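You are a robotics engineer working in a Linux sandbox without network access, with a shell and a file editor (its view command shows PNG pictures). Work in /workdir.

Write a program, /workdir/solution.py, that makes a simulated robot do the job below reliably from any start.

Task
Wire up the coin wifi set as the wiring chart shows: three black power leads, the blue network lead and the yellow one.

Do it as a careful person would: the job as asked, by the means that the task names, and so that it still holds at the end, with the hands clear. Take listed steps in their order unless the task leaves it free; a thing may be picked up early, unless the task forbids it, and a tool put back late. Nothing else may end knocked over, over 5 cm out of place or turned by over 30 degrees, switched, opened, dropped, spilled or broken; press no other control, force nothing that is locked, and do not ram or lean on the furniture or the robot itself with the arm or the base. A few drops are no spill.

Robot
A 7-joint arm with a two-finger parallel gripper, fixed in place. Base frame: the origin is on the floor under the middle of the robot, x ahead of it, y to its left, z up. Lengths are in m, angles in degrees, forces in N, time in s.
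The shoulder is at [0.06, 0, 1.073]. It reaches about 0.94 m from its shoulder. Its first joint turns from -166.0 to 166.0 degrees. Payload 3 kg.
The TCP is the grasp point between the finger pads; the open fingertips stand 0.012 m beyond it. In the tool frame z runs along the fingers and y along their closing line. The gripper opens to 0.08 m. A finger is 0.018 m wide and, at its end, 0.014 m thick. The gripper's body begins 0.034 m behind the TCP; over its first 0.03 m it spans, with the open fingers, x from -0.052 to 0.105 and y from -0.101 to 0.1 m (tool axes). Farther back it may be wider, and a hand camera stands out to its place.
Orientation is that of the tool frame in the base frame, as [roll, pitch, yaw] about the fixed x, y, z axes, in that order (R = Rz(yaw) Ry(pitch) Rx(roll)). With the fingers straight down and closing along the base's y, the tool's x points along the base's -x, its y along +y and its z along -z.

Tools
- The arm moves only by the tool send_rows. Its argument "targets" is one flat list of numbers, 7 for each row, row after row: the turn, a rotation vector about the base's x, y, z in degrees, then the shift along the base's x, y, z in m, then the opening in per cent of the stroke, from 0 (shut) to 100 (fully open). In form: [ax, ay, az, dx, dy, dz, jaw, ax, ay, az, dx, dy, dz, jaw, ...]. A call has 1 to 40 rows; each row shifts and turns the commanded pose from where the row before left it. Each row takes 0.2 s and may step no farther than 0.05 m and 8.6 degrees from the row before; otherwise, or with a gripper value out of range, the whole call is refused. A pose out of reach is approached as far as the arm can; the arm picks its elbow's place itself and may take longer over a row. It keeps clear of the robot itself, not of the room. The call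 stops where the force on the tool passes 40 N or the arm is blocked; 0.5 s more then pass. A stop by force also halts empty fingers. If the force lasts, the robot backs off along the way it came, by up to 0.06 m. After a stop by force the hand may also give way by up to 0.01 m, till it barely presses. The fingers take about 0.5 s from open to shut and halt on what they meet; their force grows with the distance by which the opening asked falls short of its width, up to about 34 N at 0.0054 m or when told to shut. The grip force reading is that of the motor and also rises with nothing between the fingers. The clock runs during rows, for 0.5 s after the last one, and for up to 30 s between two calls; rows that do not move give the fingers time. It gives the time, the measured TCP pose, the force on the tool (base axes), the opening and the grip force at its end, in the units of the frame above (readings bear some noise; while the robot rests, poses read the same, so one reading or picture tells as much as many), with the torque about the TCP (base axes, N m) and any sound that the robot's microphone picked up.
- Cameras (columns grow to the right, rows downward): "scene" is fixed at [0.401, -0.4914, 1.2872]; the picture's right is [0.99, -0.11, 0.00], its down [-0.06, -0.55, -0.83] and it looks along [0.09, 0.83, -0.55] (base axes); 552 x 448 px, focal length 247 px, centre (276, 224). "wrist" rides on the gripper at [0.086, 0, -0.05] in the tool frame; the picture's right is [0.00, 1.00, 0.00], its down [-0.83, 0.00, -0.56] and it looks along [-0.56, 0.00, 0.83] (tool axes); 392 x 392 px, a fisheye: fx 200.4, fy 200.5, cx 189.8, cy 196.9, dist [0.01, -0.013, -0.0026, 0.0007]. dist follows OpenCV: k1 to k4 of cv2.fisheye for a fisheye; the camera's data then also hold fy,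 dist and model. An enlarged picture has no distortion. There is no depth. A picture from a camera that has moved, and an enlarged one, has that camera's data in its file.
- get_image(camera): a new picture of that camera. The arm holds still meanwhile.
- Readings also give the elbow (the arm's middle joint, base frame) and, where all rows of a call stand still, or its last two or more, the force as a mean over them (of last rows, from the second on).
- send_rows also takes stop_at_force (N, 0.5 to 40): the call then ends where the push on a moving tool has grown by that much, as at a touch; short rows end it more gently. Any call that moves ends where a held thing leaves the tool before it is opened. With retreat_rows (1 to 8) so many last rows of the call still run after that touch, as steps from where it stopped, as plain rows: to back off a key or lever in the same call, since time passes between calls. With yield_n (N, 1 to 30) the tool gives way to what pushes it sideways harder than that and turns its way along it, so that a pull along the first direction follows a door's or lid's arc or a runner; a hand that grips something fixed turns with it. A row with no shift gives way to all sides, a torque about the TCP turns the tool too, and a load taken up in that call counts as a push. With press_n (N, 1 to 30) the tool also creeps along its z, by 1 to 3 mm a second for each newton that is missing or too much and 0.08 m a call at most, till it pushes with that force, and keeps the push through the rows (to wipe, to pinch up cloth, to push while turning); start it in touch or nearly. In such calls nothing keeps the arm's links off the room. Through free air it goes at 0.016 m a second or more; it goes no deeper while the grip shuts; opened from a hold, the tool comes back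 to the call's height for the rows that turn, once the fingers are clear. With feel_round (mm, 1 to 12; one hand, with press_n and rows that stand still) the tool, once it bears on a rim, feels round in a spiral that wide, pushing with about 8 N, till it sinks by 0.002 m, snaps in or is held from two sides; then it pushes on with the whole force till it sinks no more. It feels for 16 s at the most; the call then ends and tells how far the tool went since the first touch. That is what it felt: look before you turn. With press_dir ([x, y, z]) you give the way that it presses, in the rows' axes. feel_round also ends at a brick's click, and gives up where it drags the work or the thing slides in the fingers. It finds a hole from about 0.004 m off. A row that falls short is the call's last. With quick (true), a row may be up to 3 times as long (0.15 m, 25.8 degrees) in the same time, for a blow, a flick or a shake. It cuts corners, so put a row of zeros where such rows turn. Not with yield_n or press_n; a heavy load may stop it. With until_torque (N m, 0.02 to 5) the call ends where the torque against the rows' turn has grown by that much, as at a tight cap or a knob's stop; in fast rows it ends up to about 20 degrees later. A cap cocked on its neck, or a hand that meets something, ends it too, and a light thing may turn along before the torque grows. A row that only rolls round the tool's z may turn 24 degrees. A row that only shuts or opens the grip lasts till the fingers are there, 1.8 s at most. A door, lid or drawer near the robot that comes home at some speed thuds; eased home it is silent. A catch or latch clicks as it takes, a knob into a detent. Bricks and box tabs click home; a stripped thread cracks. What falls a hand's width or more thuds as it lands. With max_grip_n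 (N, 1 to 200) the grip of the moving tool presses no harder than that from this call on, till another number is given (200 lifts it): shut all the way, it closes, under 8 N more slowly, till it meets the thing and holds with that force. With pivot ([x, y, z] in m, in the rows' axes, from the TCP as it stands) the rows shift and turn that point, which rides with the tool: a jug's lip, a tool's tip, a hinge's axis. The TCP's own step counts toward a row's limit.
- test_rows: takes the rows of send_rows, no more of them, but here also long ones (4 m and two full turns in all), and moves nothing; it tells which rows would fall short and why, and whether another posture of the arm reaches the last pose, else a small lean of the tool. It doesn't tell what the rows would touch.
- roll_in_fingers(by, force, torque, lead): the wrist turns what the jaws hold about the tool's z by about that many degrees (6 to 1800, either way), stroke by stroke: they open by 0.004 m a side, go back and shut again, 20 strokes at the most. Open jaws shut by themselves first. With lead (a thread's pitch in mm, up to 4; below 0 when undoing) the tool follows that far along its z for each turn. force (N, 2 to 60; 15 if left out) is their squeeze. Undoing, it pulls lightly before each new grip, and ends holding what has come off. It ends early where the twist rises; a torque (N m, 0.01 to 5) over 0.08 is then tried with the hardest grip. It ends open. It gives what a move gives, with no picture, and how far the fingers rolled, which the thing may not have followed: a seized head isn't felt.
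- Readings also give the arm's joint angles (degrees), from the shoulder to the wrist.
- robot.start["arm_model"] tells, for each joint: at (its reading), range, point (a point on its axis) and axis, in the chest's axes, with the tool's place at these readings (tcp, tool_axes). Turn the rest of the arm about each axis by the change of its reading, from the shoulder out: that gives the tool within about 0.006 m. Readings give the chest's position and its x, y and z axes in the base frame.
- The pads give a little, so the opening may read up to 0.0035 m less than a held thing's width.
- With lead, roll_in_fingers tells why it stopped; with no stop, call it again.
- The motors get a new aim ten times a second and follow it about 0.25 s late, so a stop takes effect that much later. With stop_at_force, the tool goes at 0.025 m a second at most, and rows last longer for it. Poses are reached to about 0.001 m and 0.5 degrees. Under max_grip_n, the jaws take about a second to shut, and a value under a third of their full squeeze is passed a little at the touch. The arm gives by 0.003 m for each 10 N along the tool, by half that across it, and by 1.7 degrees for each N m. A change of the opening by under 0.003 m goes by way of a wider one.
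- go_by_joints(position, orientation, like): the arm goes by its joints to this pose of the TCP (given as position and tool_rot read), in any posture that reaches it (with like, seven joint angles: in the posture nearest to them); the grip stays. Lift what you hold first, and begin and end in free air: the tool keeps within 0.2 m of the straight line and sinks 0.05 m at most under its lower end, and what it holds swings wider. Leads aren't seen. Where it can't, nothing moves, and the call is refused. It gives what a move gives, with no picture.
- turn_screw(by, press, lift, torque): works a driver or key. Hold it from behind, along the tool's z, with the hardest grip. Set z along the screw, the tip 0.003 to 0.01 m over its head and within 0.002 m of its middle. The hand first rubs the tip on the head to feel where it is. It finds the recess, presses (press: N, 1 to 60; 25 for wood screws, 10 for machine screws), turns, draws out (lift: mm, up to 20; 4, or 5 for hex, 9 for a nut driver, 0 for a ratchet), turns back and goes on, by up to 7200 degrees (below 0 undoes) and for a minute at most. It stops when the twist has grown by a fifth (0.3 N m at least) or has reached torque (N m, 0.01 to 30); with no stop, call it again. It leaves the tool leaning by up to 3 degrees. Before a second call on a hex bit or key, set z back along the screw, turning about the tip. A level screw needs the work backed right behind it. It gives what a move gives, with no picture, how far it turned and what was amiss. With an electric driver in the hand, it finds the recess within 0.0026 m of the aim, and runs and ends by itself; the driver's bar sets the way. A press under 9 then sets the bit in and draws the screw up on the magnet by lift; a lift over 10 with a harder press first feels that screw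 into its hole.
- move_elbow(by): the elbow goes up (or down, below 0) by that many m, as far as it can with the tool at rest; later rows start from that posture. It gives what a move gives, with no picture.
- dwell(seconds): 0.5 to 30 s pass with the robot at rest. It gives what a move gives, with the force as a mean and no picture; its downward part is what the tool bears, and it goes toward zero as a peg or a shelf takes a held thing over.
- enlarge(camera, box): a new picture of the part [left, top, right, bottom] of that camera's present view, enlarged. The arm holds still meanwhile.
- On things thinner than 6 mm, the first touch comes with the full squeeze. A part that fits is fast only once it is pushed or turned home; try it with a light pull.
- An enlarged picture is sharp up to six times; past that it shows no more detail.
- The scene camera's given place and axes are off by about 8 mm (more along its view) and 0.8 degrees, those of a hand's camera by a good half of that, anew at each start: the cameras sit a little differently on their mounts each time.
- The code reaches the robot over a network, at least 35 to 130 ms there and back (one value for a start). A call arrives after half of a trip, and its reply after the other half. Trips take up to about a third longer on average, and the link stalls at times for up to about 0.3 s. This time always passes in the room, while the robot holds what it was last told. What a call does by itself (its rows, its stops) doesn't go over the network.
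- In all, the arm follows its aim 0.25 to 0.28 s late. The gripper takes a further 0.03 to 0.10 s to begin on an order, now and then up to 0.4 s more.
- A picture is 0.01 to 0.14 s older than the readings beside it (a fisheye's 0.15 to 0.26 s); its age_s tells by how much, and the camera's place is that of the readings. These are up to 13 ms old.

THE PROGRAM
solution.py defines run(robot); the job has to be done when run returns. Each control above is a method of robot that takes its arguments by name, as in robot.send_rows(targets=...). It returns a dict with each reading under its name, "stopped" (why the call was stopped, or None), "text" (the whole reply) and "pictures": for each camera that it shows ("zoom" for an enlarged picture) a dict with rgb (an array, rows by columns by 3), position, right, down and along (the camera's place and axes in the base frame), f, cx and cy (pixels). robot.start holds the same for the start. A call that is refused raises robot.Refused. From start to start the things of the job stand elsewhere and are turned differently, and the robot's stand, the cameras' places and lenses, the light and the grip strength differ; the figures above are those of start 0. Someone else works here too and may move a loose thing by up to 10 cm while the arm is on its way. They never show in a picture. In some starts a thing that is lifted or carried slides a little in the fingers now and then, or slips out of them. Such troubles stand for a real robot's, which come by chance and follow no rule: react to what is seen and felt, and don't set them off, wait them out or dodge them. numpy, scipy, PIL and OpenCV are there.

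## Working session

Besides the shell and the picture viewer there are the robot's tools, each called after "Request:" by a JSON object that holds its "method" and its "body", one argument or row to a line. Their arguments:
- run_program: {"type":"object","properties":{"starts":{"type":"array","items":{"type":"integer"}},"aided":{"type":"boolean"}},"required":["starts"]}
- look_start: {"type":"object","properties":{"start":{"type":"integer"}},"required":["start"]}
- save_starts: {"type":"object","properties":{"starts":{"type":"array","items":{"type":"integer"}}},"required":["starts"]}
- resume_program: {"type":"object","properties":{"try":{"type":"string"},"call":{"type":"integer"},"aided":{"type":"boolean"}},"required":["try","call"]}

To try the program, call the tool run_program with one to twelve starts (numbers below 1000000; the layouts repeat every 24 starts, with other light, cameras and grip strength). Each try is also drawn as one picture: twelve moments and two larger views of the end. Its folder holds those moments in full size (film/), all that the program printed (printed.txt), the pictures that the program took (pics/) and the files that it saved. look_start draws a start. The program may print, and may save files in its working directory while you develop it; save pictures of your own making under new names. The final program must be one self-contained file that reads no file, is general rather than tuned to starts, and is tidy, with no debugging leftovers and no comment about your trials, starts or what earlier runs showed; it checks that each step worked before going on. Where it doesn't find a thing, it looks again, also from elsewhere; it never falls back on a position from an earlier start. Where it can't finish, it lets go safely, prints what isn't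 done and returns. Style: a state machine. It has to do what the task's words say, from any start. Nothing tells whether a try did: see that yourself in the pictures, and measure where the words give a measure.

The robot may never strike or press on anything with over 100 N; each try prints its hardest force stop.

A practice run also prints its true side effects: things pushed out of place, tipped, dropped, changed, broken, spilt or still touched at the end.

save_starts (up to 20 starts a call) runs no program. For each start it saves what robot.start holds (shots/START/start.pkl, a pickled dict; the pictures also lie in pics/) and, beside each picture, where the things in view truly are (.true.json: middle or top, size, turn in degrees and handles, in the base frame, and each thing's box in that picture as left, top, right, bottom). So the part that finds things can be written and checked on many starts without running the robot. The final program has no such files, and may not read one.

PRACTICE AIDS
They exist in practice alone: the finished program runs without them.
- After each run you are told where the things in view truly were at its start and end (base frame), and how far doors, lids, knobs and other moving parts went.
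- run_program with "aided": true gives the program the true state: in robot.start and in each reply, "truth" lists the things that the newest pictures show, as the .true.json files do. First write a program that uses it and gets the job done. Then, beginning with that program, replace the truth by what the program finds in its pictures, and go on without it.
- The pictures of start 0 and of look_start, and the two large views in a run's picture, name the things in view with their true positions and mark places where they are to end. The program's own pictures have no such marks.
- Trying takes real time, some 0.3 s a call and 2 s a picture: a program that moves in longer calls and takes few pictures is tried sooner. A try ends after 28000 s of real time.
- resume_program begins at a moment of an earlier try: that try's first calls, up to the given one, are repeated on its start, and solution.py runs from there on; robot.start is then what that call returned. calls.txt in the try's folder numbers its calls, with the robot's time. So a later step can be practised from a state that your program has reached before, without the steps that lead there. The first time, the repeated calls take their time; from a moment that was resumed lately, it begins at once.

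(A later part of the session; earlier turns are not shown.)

Request:
{"method": "run_program", "body": {
  "starts": [298,370,418,442,466,49,71,73,75,68,120,209],
  "aided": true
}}

```text
start 298: the program ran to its end; ended at 1289 s after 945 calls; force stops 0; side effects: none; picture: runs/056_start298/film.png
truly, at the start (base frame, m): power lead middle [0.261, 0.566, 0.743]; power plug middle [0.387, 0.467, 0.746], turned -121.0 degrees; power plug middle [0.41, 0.5, 0.746], turned -121.0 degrees; power lead middle [0.426, 0.289, 0.744]; power plug middle [0.293, 0.38, 0.746], turned 47.0 degrees; power plug middle [0.32, 0.412, 0.746], turned 50.0 degrees; power lead middle [0.113, 0.374, 0.697]; power plug middle [0.243, 0.301, 0.746], turned 69.0 degrees; power plug middle [0.247, 0.34, 0.746], turned 75.0 degrees; blue network lead middle [0.135, 0.614, 0.743]; blue network plug middle [0.219, 0.477, 0.746], turned -142.0 degrees; blue network plug middle [0.245, 0.503, 0.746], turned -137.0 degrees; yellow network lead middle [0.478, 0.273, 0.744]; yellow network plug middle [0.422, 0.378, 0.746], turned 13.0 degrees; yellow network plug middle [0.467, 0.38, 0.746], turned 29.0 degrees
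truly, at the end (base frame, m): power lead middle [0.18, 0.544, 0.755]; power plug middle [0.184, 0.729, 0.766], turned -45.0 degrees; power plug middle [0.379, 0.535, 0.766], turned 135.0 degrees; power lead middle [0.451, 0.341, 0.759]; power plug middle [0.667, 0.246, 0.766], turned 133.0 degrees; power plug middle [0.343, 0.569, 0.766], turned 136.0 degrees; power lead middle [0.287, 0.43, 0.749]; power plug middle [0.308, 0.605, 0.766], turned 135.0 degrees; power plug middle [0.46, 0.454, 0.766], turned -45.0 degrees; blue network lead middle [0.297, 0.486, 0.754]; blue network plug middle [0.228, 0.688, 0.766], turned -45.0 degrees; blue network plug middle [0.504, 0.412, 0.766], turned -45.0 degrees; yellow network lead middle [0.51, 0.266, 0.765]; yellow network plug middle [0.546, 0.37, 0.767], turned 135.0 degrees; yellow network plug middle [0.629, 0.287, 0.766], turned 135.0 degrees
plugged 10 tries [2, 2, 2, 3, 12]

start 370: the program ran to its end; ended at 1043 s after 803 calls; force stops 0; side effects: none; picture: runs/056_start370/film.png
truly, at the start (base frame, m): power lead middle [0.261, 0.566, 0.743]; power plug middle [0.387, 0.467, 0.746], turned -121.0 degrees; power plug middle [0.41, 0.5, 0.746], turned -121.0 degrees; power lead middle [0.426, 0.289, 0.744]; power plug middle [0.293, 0.38, 0.746], turned 47.0 degrees; power plug middle [0.32, 0.412, 0.746], turned 50.0 degrees; power lead middle [0.113, 0.374, 0.697]; power plug middle [0.243, 0.301, 0.746], turned 69.0 degrees; power plug middle [0.247, 0.34, 0.746], turned 75.0 degrees; blue network lead middle [0.135, 0.614, 0.743]; blue network plug middle [0.219, 0.477, 0.746], turned -142.0 degrees; blue network plug middle [0.245, 0.503, 0.746], turned -137.0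 degrees; yellow network lead middle [0.478, 0.273, 0.744]; yellow network plug middle [0.422, 0.378, 0.746], turned 13.0 degrees; yellow network plug middle [0.467, 0.38, 0.746], turned 29.0 degrees
truly, at the end (base frame, m): power lead middle [0.175, 0.557, 0.754]; power plug middle [0.184, 0.729, 0.766], turned -45.0 degrees; power plug middle [0.379, 0.535, 0.766], turned 135.0 degrees; power lead middle [0.477, 0.366, 0.768]; power plug middle [0.667, 0.246, 0.766], turned 134.0 degrees; power plug middle [0.344, 0.569, 0.766], turned 137.0 degrees; power lead middle [0.288, 0.429, 0.75]; power plug middle [0.308, 0.606, 0.766], turned 135.0 degrees; power plug middle [0.46, 0.454, 0.766], turned -45.0 degrees; blue network lead middle [0.286, 0.467, 0.752]; blue network plug middle [0.228, 0.688, 0.766], turned -45.0 degrees; blue network plug middle [0.504, 0.412, 0.765], turned 134.0 degrees; yellow network lead middle [0.505, 0.273, 0.763]; yellow network plug middle [0.546, 0.37, 0.766], turned -46.0 degrees; yellow network plug middle [0.629, 0.287, 0.766], turned 135.0 degrees
plugged 10 tries [2, 2, 2, 2, 10]

start 418: the program ran to its end; ended at 943 s after 727 calls; force stops 0; side effects: none; picture: runs/056_start418/film.png
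truly, at the start (base frame, m): power lead middle [0.261, 0.566, 0.743]; power plug middle [0.388, 0.467, 0.746], turned -121.0 degrees; power plug middle [0.41, 0.5, 0.746], turned -121.0 degrees; power lead middle [0.426, 0.288, 0.744]; power plug middle [0.293, 0.38, 0.746], turned 47.0 degrees; power plug middle [0.321, 0.412, 0.746], turned 50.0 degrees; power lead middle [0.114, 0.374, 0.697]; power plug middle [0.243, 0.301, 0.746], turned 69.0 degrees; power plug middle [0.247, 0.34, 0.746], turned 75.0 degrees; blue network lead middle [0.136, 0.614, 0.743]; blue network plug middle [0.219, 0.477, 0.746], turned -142.0 degrees; blue network plug middle [0.246, 0.503, 0.746], turned -137.0 degrees; yellow network lead middle [0.479, 0.273, 0.744]; yellow network plug middle [0.422, 0.378, 0.746], turned 13.0 degrees; yellow network plug middle [0.468, 0.38, 0.746], turned 29.0 degrees
truly, at the end (base frame, m): power lead middle [0.189, 0.537, 0.752]; power plug middle [0.185, 0.729, 0.766], turned -45.0 degrees; power plug middle [0.379, 0.535, 0.766], turned 135.0 degrees; power lead middle [0.434, 0.348, 0.752]; power plug middle [0.344, 0.57, 0.765], turned 126.0 degrees; power plug middle [0.667, 0.246, 0.765], turned -44.0 degrees; power lead middle [0.301, 0.438, 0.753]; power plug middle [0.309, 0.605, 0.766], turned 135.0 degrees; power plug middle [0.46, 0.453, 0.766], turned -45.0 degrees; blue network lead middle [0.324, 0.501, 0.759]; blue network plug middle [0.504, 0.412, 0.765], turned 135.0 degrees; blue network plug middle [0.228, 0.688, 0.766], turned -45.0 degrees; yellow network lead middle [0.506, 0.257, 0.759]; yellow network plug middle [0.629, 0.287, 0.766], turned 135.0 degrees; yellow network plug middle [0.547, 0.37, 0.766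], turned 135.0 degrees
plugged 10 tries [3, 2, 2, 2, 3]

start 442: the program ran to its end; ended at 1225 s after 909 calls; force stops 0; side effects: none; picture: runs/056_start442/film.png
truly, at the start (base frame, m): power lead middle [0.261, 0.566, 0.743]; power plug middle [0.387, 0.467, 0.746], turned -121.0 degrees; power plug middle [0.41, 0.5, 0.746], turned -121.0 degrees; power lead middle [0.426, 0.289, 0.744]; power plug middle [0.293, 0.38, 0.746], turned 47.0 degrees; power plug middle [0.32, 0.412, 0.746], turned 50.0 degrees; power lead middle [0.113, 0.374, 0.697]; power plug middle [0.243, 0.301, 0.746], turned 69.0 degrees; power plug middle [0.247, 0.34, 0.746], turned 75.0 degrees; blue network lead middle [0.135, 0.614, 0.743]; blue network plug middle [0.219, 0.477, 0.746], turned -142.0 degrees; blue network plug middle [0.245, 0.503, 0.746], turned -137.0 degrees; yellow network lead middle [0.478, 0.273, 0.744]; yellow network plug middle [0.422, 0.378, 0.746], turned 13.0 degrees; yellow network plug middle [0.467, 0.38, 0.746], turned 29.0 degrees
truly, at the end (base frame, m): power lead middle [0.199, 0.544, 0.75]; power plug middle [0.184, 0.729, 0.766], turned -45.0 degrees; power plug middle [0.379, 0.535, 0.766], turned -44.0 degrees; power lead middle [0.456, 0.357, 0.769]; power plug middle [0.667, 0.247, 0.766], turned 134.0 degrees; power plug middle [0.343, 0.569, 0.766], turned 137.0 degrees; power lead middle [0.288, 0.431, 0.752]; power plug middle [0.308, 0.605, 0.766], turned 135.0 degrees; power plug middle [0.46, 0.454, 0.766], turned -45.0 degrees; blue network lead middle [0.3, 0.468, 0.764]; blue network plug middle [0.228, 0.688, 0.766], turned -45.0 degrees; blue network plug middle [0.504, 0.412,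 0.766], turned 135.0 degrees; yellow network lead middle [0.503, 0.289, 0.765]; yellow network plug middle [0.546, 0.37, 0.765], turned 133.0 degrees; yellow network plug middle [0.629, 0.287, 0.766], turned 135.0 degrees
plugged 10 tries [2, 2, 2, 6, 10]

start 466: the program ran to its end; ended at 778 s after 600 calls; force stops 0; side effects: none; picture: runs/056_start466/film.png
truly, at the start (base frame, m): power lead middle [0.261, 0.566, 0.743]; power plug middle [0.388, 0.467, 0.746], turned -121.0 degrees; power plug middle [0.41, 0.5, 0.746], turned -121.0 degrees; power lead middle [0.426, 0.288, 0.744]; power plug middle [0.293, 0.38, 0.746], turned 47.0 degrees; power plug middle [0.321, 0.412, 0.746], turned 50.0 degrees; power lead middle [0.114, 0.374, 0.697]; power plug middle [0.243, 0.301, 0.746], turned 69.0 degrees; power plug middle [0.247, 0.34, 0.746], turned 75.0 degrees; blue network lead middle [0.136, 0.614, 0.743]; blue network plug middle [0.219, 0.477, 0.746], turned -142.0 degrees; blue network plug middle [0.246, 0.503, 0.746], turned -137.0 degrees; yellow network lead middle [0.479, 0.273, 0.744]; yellow network plug middle [0.422, 0.378, 0.746], turned 13.0 degrees; yellow network plug middle [0.468, 0.38, 0.746], turned 29.0 degrees
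truly, at the end (base frame, m): power lead middle [0.174, 0.561, 0.752]; power plug middle [0.185, 0.729, 0.766], turned -45.0 degrees; power plug middle [0.379, 0.535, 0.766], turned 135.0 degrees; power lead middle [0.466, 0.37, 0.758]; power plug middle [0.667, 0.246, 0.766], turned 134.0 degrees; power plug middle [0.344, 0.57, 0.766], turned 135.0 degrees; power lead middle [0.297, 0.436, 0.753]; power plug middle [0.309, 0.605, 0.766], turned 134.0 degrees; power plug middle [0.46, 0.453, 0.766], turned -45.0 degrees; blue network lead middle [0.321, 0.495, 0.758]; blue network plug middle [0.504, 0.412, 0.765], turned 135.0 degrees; blue network plug middle [0.228, 0.688, 0.766], turned -45.0 degrees; yellow network lead middle [0.548, 0.318, 0.755]; yellow network plug middle [0.547, 0.37, 0.766], turned -45.0 degrees; yellow network plug middle [0.629, 0.287, 0.766], turned -45.0 degrees
plugged 10 tries [2, 2, 2, 2, 3]

start 49: the program ran to its end; ended at 1198 s after 822 calls; force stops 0; side effects: none; picture: runs/056_start49/film.png
truly, at the start (base frame, m): power lead middle [0.255, 0.695, 0.743]; power plug middle [0.365, 0.576, 0.746], turned -130.0 degrees; power plug middle [0.39, 0.606, 0.746], turned -130.0 degrees; power lead middle [0.581, 0.303, 0.742]; power plug middle [0.443, 0.389, 0.746], turned 51.0 degrees; power plug middle [0.468, 0.42, 0.746], turned 51.0 degrees; power lead middle [0.149, 0.658, 0.742]; power plug middle [0.258, 0.538, 0.746], turned -131.0 degrees; power plug middle [0.284, 0.569, 0.746], turned -131.0 degrees; blue network lead middle [0.33, 0.606, 0.742]; blue network plug middle [0.44, 0.492, 0.746], turned -129.0 degrees; blue network plug middle [0.465, 0.524, 0.746], turned -129.0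 degrees; yellow network lead middle [0.611, 0.403, 0.743]; yellow network plug middle [0.505, 0.444, 0.746], turned 59.0 degrees; yellow network plug middle [0.526, 0.478, 0.746], turned 59.0 degrees
truly, at the end (base frame, m): power lead middle [0.363, 0.505, 0.75]; power plug middle [0.531, 0.524, 0.766], turned 135.0 degrees; power plug middle [0.379, 0.676, 0.766], turned 135.0 degrees; power lead middle [0.51, 0.417, 0.753]; power plug middle [0.415, 0.64, 0.766], turned -44.0 degrees; power plug middle [0.738, 0.317, 0.766], turned -46.0 degrees; power lead middle [0.252, 0.6, 0.748]; power plug middle [0.45, 0.605, 0.766], turned -45.0 degrees; power plug middle [0.255, 0.8, 0.766], turned -44.0 degrees; blue network lead middle [0.394, 0.545, 0.773]; blue network plug middle [0.574, 0.482, 0.766], turned -45.0 degrees; blue network plug middle [0.299, 0.757, 0.766], turned -43.0 degrees; yellow network lead middle [0.568, 0.37, 0.772]; yellow network plug middle [0.699, 0.358, 0.765], turned 134.0 degrees; yellow network plug middle [0.616, 0.44, 0.766], turned -46.0 degrees
plugged 10 tries [2, 2, 3, 6, 5]

start 71: the program ran to its end; ended at 909 s after 694 calls; force stops 0; side effects: none; picture: runs/056_start71/film.png
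truly, at the start (base frame, m): power lead middle [0.358, 0.589, 0.742]; power plug middle [0.492, 0.494, 0.746], turned -100.0 degrees; power plug middle [0.5, 0.534, 0.746], turned -100.0 degrees; power lead middle [0.48, 0.216, 0.741]; power plug middle [0.435, 0.371, 0.746], turned 9.0 degrees; power plug middle [0.475, 0.377, 0.746], turned 9.0 degrees; power lead middle [0.178, 0.503, 0.742]; power plug middle [0.297, 0.394, 0.746], turned -125.0 degrees; power plug middle [0.32, 0.427, 0.746], turned -125.0 degrees; blue network lead middle [0.146, 0.64, 0.742]; blue network plug middle [0.275, 0.548, 0.746], turned -118.0 degrees; blue network plug middle [0.294, 0.584, 0.746], turned -118.0 degrees; yellow network lead middle [0.526, 0.452, 0.743]; yellow network plug middle [0.412, 0.45, 0.746], turned 81.0 degrees; yellow network plug middle [0.418, 0.489, 0.746], turned 81.0 degrees
truly, at the end (base frame, m): power lead middle [0.471, 0.431, 0.756]; power plug middle [0.415, 0.64, 0.766], turned -44.0 degrees; power plug middle [0.567, 0.489, 0.766], turned -45.0 degrees; power lead middle [0.547, 0.375, 0.748]; power plug middle [0.45, 0.605, 0.766], turned -44.0 degrees; power plug middle [0.773, 0.282, 0.766], turned -46.0 degrees; power lead middle [0.298, 0.575, 0.749]; power plug middle [0.291, 0.764, 0.765], turned -44.0 degrees; power plug middle [0.485, 0.57, 0.766], turned -45.0 degrees; blue network lead middle [0.416, 0.504, 0.75]; blue network plug middle [0.334, 0.723, 0.766], turned -45.0 degrees; blue network plug middle [0.61, 0.447, 0.766], turned -45.0 degrees; yellow network lead middle [0.605, 0.312, 0.754]; yellow network plug middle [0.653, 0.405, 0.766], turned -45.0 degrees; yellow network plug middle [0.736, 0.322, 0.766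], turned -45.0 degrees
plugged 10 tries [2, 2, 3, 6, 8]

start 73: the program ran to its end; ended at 942 s after 696 calls; force stops 0; side effects: none; picture: runs/056_start73/film.png
truly, at the start (base frame, m): power lead middle [0.255, 0.695, 0.743]; power plug middle [0.365, 0.576, 0.746], turned -130.0 degrees; power plug middle [0.39, 0.606, 0.746], turned -130.0 degrees; power lead middle [0.581, 0.303, 0.742]; power plug middle [0.443, 0.389, 0.746], turned 51.0 degrees; power plug middle [0.468, 0.42, 0.746], turned 51.0 degrees; power lead middle [0.149, 0.658, 0.742]; power plug middle [0.258, 0.538, 0.746], turned -131.0 degrees; power plug middle [0.284, 0.569, 0.746], turned -131.0 degrees; blue network lead middle [0.33, 0.606, 0.742]; blue network plug middle [0.44, 0.492, 0.746], turned -129.0 degrees; blue network plug middle [0.465, 0.524, 0.746], turned -129.0 degrees; yellow network lead middle [0.611, 0.403, 0.743]; yellow network plug middle [0.505, 0.444, 0.746], turned 59.0 degrees; yellow network plug middle [0.526, 0.478, 0.746], turned 59.0 degrees
truly, at the end (base frame, m): power lead middle [0.345, 0.54, 0.754]; power plug middle [0.379, 0.676, 0.766], turned 134.0 degrees; power plug middle [0.531, 0.524, 0.766], turned 135.0 degrees; power lead middle [0.511, 0.412, 0.753]; power plug middle [0.738, 0.317, 0.766], turned 134.0 degrees; power plug middle [0.415, 0.641, 0.766], turned 135.0 degrees; power lead middle [0.27, 0.632, 0.749]; power plug middle [0.45, 0.606, 0.766], turned -45.0 degrees; power plug middle [0.256, 0.8, 0.766], turned -44.0 degrees; blue network lead middle [0.384, 0.565, 0.756]; blue network plug middle [0.575, 0.483, 0.765], turned -45.0 degrees; blue network plug middle [0.299, 0.759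, 0.766], turned -45.0 degrees; yellow network lead middle [0.584, 0.321, 0.752]; yellow network plug middle [0.617, 0.441, 0.766], turned -45.0 degrees; yellow network plug middle [0.7, 0.358, 0.766], turned -45.0 degrees
plugged 10 tries [4, 7, 4, 2, 2]

start 75: the program ran to its end; ended at 671 s after 580 calls; force stops 0; side effects: none; picture: runs/056_start75/film.png
truly, at the start (base frame, m): power lead middle [0.117, 0.664, 0.742]; power plug middle [0.205, 0.538, 0.746], turned -153.0 degrees; power plug middle [0.241, 0.556, 0.746], turned -153.0 degrees; power lead middle [0.332, 0.312, 0.742]; power plug middle [0.237, 0.444, 0.746], turned 29.0 degrees; power plug middle [0.272, 0.463, 0.746], turned 29.0 degrees; power lead middle [0.007, 0.494, 0.742]; power plug middle [0.113, 0.371, 0.746], turned -132.0 degrees; power plug middle [0.14, 0.401, 0.746], turned -132.0 degrees; blue network lead middle [-0.012, 0.63, 0.742]; blue network plug middle [0.102, 0.52, 0.746], turned -127.0 degrees; blue network plug middle [0.126, 0.552, 0.746], turned -127.0 degrees; yellow network lead middle [0.459, 0.331, 0.743]; yellow network plug middle [0.353, 0.373, 0.746], turned 58.0 degrees; yellow network plug middle [0.374, 0.407, 0.746], turned 58.0 degrees
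truly, at the end (base frame, m): power lead middle [0.178, 0.47, 0.749]; power plug middle [0.202, 0.641, 0.766], turned -45.0 degrees; power plug middle [0.354, 0.489, 0.765], turned -45.0 degrees; power lead middle [0.352, 0.397, 0.757]; power plug middle [0.561, 0.282, 0.766], turned -46.0 degrees; power plug middle [0.238, 0.605, 0.766], turned -44.0 degrees; power lead middle [0.102, 0.547, 0.75]; power plug middle [0.273, 0.57, 0.765], turned -45.0 degrees; power plug middle [0.079, 0.764, 0.766], turned -45.0 degrees; blue network lead middle [0.174, 0.508, 0.752]; blue network plug middle [0.398, 0.448, 0.765], turned -45.0 degrees; blue network plug middle [0.122, 0.723, 0.766], turned -45.0 degrees; yellow network lead middle [0.474, 0.301, 0.754]; yellow network plug middle [0.441, 0.405, 0.765], turned 135.0 degrees; yellow network plug middle [0.523, 0.323, 0.766], turned -46.0 degrees
plugged 10 tries [5, 2, 2, 3, 2]

start 68: the program ran to its end; ended at 606 s after 500 calls; force stops 0; side effects: none; picture: runs/056_start68/film.png
truly, at the start (base frame, m): power lead middle [0.18, 0.665, 0.742]; power plug middle [0.271, 0.539, 0.746], turned -149.0 degrees; power plug middle [0.306, 0.56, 0.746], turned -149.0 degrees; power lead middle [0.408, 0.215, 0.742]; power plug middle [0.331, 0.357, 0.746], turned 21.0 degrees; power plug middle [0.368, 0.372, 0.746], turned 21.0 degrees; power lead middle [0.124, 0.508, 0.742]; power plug middle [0.214, 0.393, 0.746], turned -160.0 degrees; power plug middle [0.252, 0.407, 0.746], turned -160.0 degrees; blue network lead middle [0.115, 0.646, 0.742]; blue network plug middle [0.174, 0.51, 0.746], turned -168.0 degrees; blue network plug middle [0.213, 0.518, 0.746], turned -168.0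 degrees; yellow network lead middle [0.444, 0.417, 0.743]; yellow network plug middle [0.336, 0.453, 0.746], turned 61.0 degrees; yellow network plug middle [0.356, 0.488, 0.746], turned 61.0 degrees
truly, at the end (base frame, m): power lead middle [0.168, 0.613, 0.75]; power plug middle [0.149, 0.764, 0.766], turned -44.0 degrees; power plug middle [0.344, 0.57, 0.766], turned -46.0 degrees; power lead middle [0.402, 0.377, 0.748]; power plug middle [0.309, 0.605, 0.766], turned -45.0 degrees; power plug middle [0.632, 0.282, 0.766], turned -45.0 degrees; power lead middle [0.236, 0.469, 0.75]; power plug middle [0.425, 0.489, 0.766], turned -45.0 degrees; power plug middle [0.273, 0.641, 0.766], turned -46.0 degrees; blue network lead middle [0.259, 0.529, 0.754]; blue network plug middle [0.469, 0.448, 0.766], turned -45.0 degrees; blue network plug middle [0.193, 0.723, 0.766], turned -45.0 degrees; yellow network lead middle [0.534, 0.306, 0.754]; yellow network plug middle [0.594, 0.322, 0.766], turned -45.0 degrees; yellow network plug middle [0.511, 0.405, 0.766], turned -45.0 degrees
plugged 10 tries [2, 2, 2, 2, 2]

start 120: the program ran to its end; ended at 807 s after 605 calls; force stops 0; side effects: none; picture: runs/056_start120/film.png
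truly, at the start (base frame, m): power lead middle [0.35, 0.571, 0.742]; power plug middle [0.443, 0.447, 0.746], turned -149.0 degrees; power plug middle [0.477, 0.467, 0.746], turned -149.0 degrees; power lead middle [0.536, 0.285, 0.744]; power plug middle [0.385, 0.346, 0.746], turned 63.0 degrees; power plug middle [0.406, 0.38, 0.746], turned 58.0 degrees; power lead middle [0.151, 0.391, 0.68]; power plug middle [0.28, 0.343, 0.746], turned 73.0 degrees; power plug middle [0.273, 0.386, 0.746], turned 86.0 degrees; blue network lead middle [0.248, 0.555, 0.742]; blue network plug middle [0.344, 0.429, 0.746], turned -136.0 degrees; blue network plug middle [0.372, 0.457, 0.746], turned -136.0 degrees; yellow network lead middle [0.555, 0.286, 0.744]; yellow network plug middle [0.481, 0.381, 0.746], turned 29.0 degrees; yellow network plug middle [0.534, 0.394, 0.746], turned 28.0 degrees
truly, at the end (base frame, m): power lead middle [0.351, 0.486, 0.763]; power plug middle [0.379, 0.605, 0.766], turned -45.0 degrees; power plug middle [0.531, 0.453, 0.766], turned 135.0 degrees; power lead middle [0.517, 0.337, 0.759]; power plug middle [0.415, 0.57, 0.766], turned 135.0 degrees; power plug middle [0.738, 0.246, 0.766], turned -46.0 degrees; power lead middle [0.268, 0.547, 0.751]; power plug middle [0.255, 0.729, 0.765], turned 135.0 degrees; power plug middle [0.45, 0.535, 0.766], turned -45.0 degrees; blue network lead middle [0.37, 0.478, 0.76]; blue network plug middle [0.575, 0.412, 0.766], turned -46.0 degrees; blue network plug middle [0.299, 0.688, 0.766], turned -45.0 degrees; yellow network lead middle [0.588, 0.266, 0.754]; yellow network plug middle [0.617, 0.369, 0.766], turned -44.0 degrees; yellow network plug middle [0.7, 0.287, 0.765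], turned -45.0 degrees
plugged 10 tries [2, 3, 2, 2, 2]

start 209: the program ran to its end; ended at 996 s after 774 calls; force stops 0; side effects: none; picture: runs/056_start209/film.png
truly, at the start (base frame, m): power lead middle [0.211, 0.665, 0.742]; power plug middle [0.355, 0.59, 0.746], turned -110.0 degrees; power plug middle [0.369, 0.628, 0.746], turned -110.0 degrees; power lead middle [0.569, 0.346, 0.743]; power plug middle [0.407, 0.386, 0.746], turned 65.0 degrees; power plug middle [0.43, 0.414, 0.746], turned 77.0 degrees; power lead middle [0.12, 0.601, 0.742]; power plug middle [0.232, 0.484, 0.746], turned -129.0 degrees; power plug middle [0.257, 0.515, 0.746], turned -129.0 degrees; blue network lead middle [0.321, 0.631, 0.746]; blue network plug middle [0.353, 0.478, 0.746], turned -158.0 degrees; blue network plug middle [0.391, 0.493, 0.746], turned -158.0 degrees; yellow network lead middle [0.56, 0.378, 0.745]; yellow network plug middle [0.48, 0.454, 0.746], turned 32.0 degrees; yellow network plug middle [0.507, 0.481, 0.746], turned 34.0 degrees
truly, at the end (base frame, m): power lead middle [0.369, 0.508, 0.751]; power plug middle [0.379, 0.676, 0.766], turned -45.0 degrees; power plug middle [0.531, 0.524, 0.766], turned -45.0 degrees; power lead middle [0.535, 0.432, 0.759]; power plug middle [0.738, 0.317, 0.766], turned 135.0 degrees; power plug middle [0.414, 0.641, 0.766], turned 136.0 degrees; power lead middle [0.248, 0.609, 0.749]; power plug middle [0.45, 0.606, 0.766], turned -45.0 degrees; power plug middle [0.255, 0.8, 0.766], turned -45.0 degrees; blue network lead middle [0.373, 0.554, 0.757]; blue network plug middle [0.575, 0.483, 0.766], turned -45.0 degrees; blue network plug middle [0.299, 0.759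, 0.766], turned -45.0 degrees; yellow network lead middle [0.583, 0.321, 0.752]; yellow network plug middle [0.617, 0.44, 0.767], turned -45.0 degrees; yellow network plug middle [0.7, 0.358, 0.766], turned -45.0 degrees
plugged 10 tries [10, 2, 5, 2, 2]
```

```bash
cd /workdir && ls src old && cat dev/build.sh && wc -l src/*.py && awk 'length>130{print FILENAME": "FNR": "length}' src/*.py
```

```text
old:
clean_l.py
src_a
src_b
src_c
src_d
src_e
src_f
src_g
src_h
src_i
src_j
src_k
src_l
src_m
src_n
src_o

src:
a_base.py
b_coarse.py
c_arm.py
d_sockets.py
e_sheet.py
f_cables.py
g_plan.py
h_job.py
#!/bin/bash
cd /workdir; cat src/*.py "$@" > solution.py; python3 -m py_compile solution.py
  120 src/a_base.py
   68 src/b_coarse.py
  130 src/c_arm.py
  111 src/d_sockets.py
  208 src/e_sheet.py
  156 src/f_cables.py
  259 src/g_plan.py
  698 src/h_job.py
 1750 total
src/h_job.py: 41: 131
```

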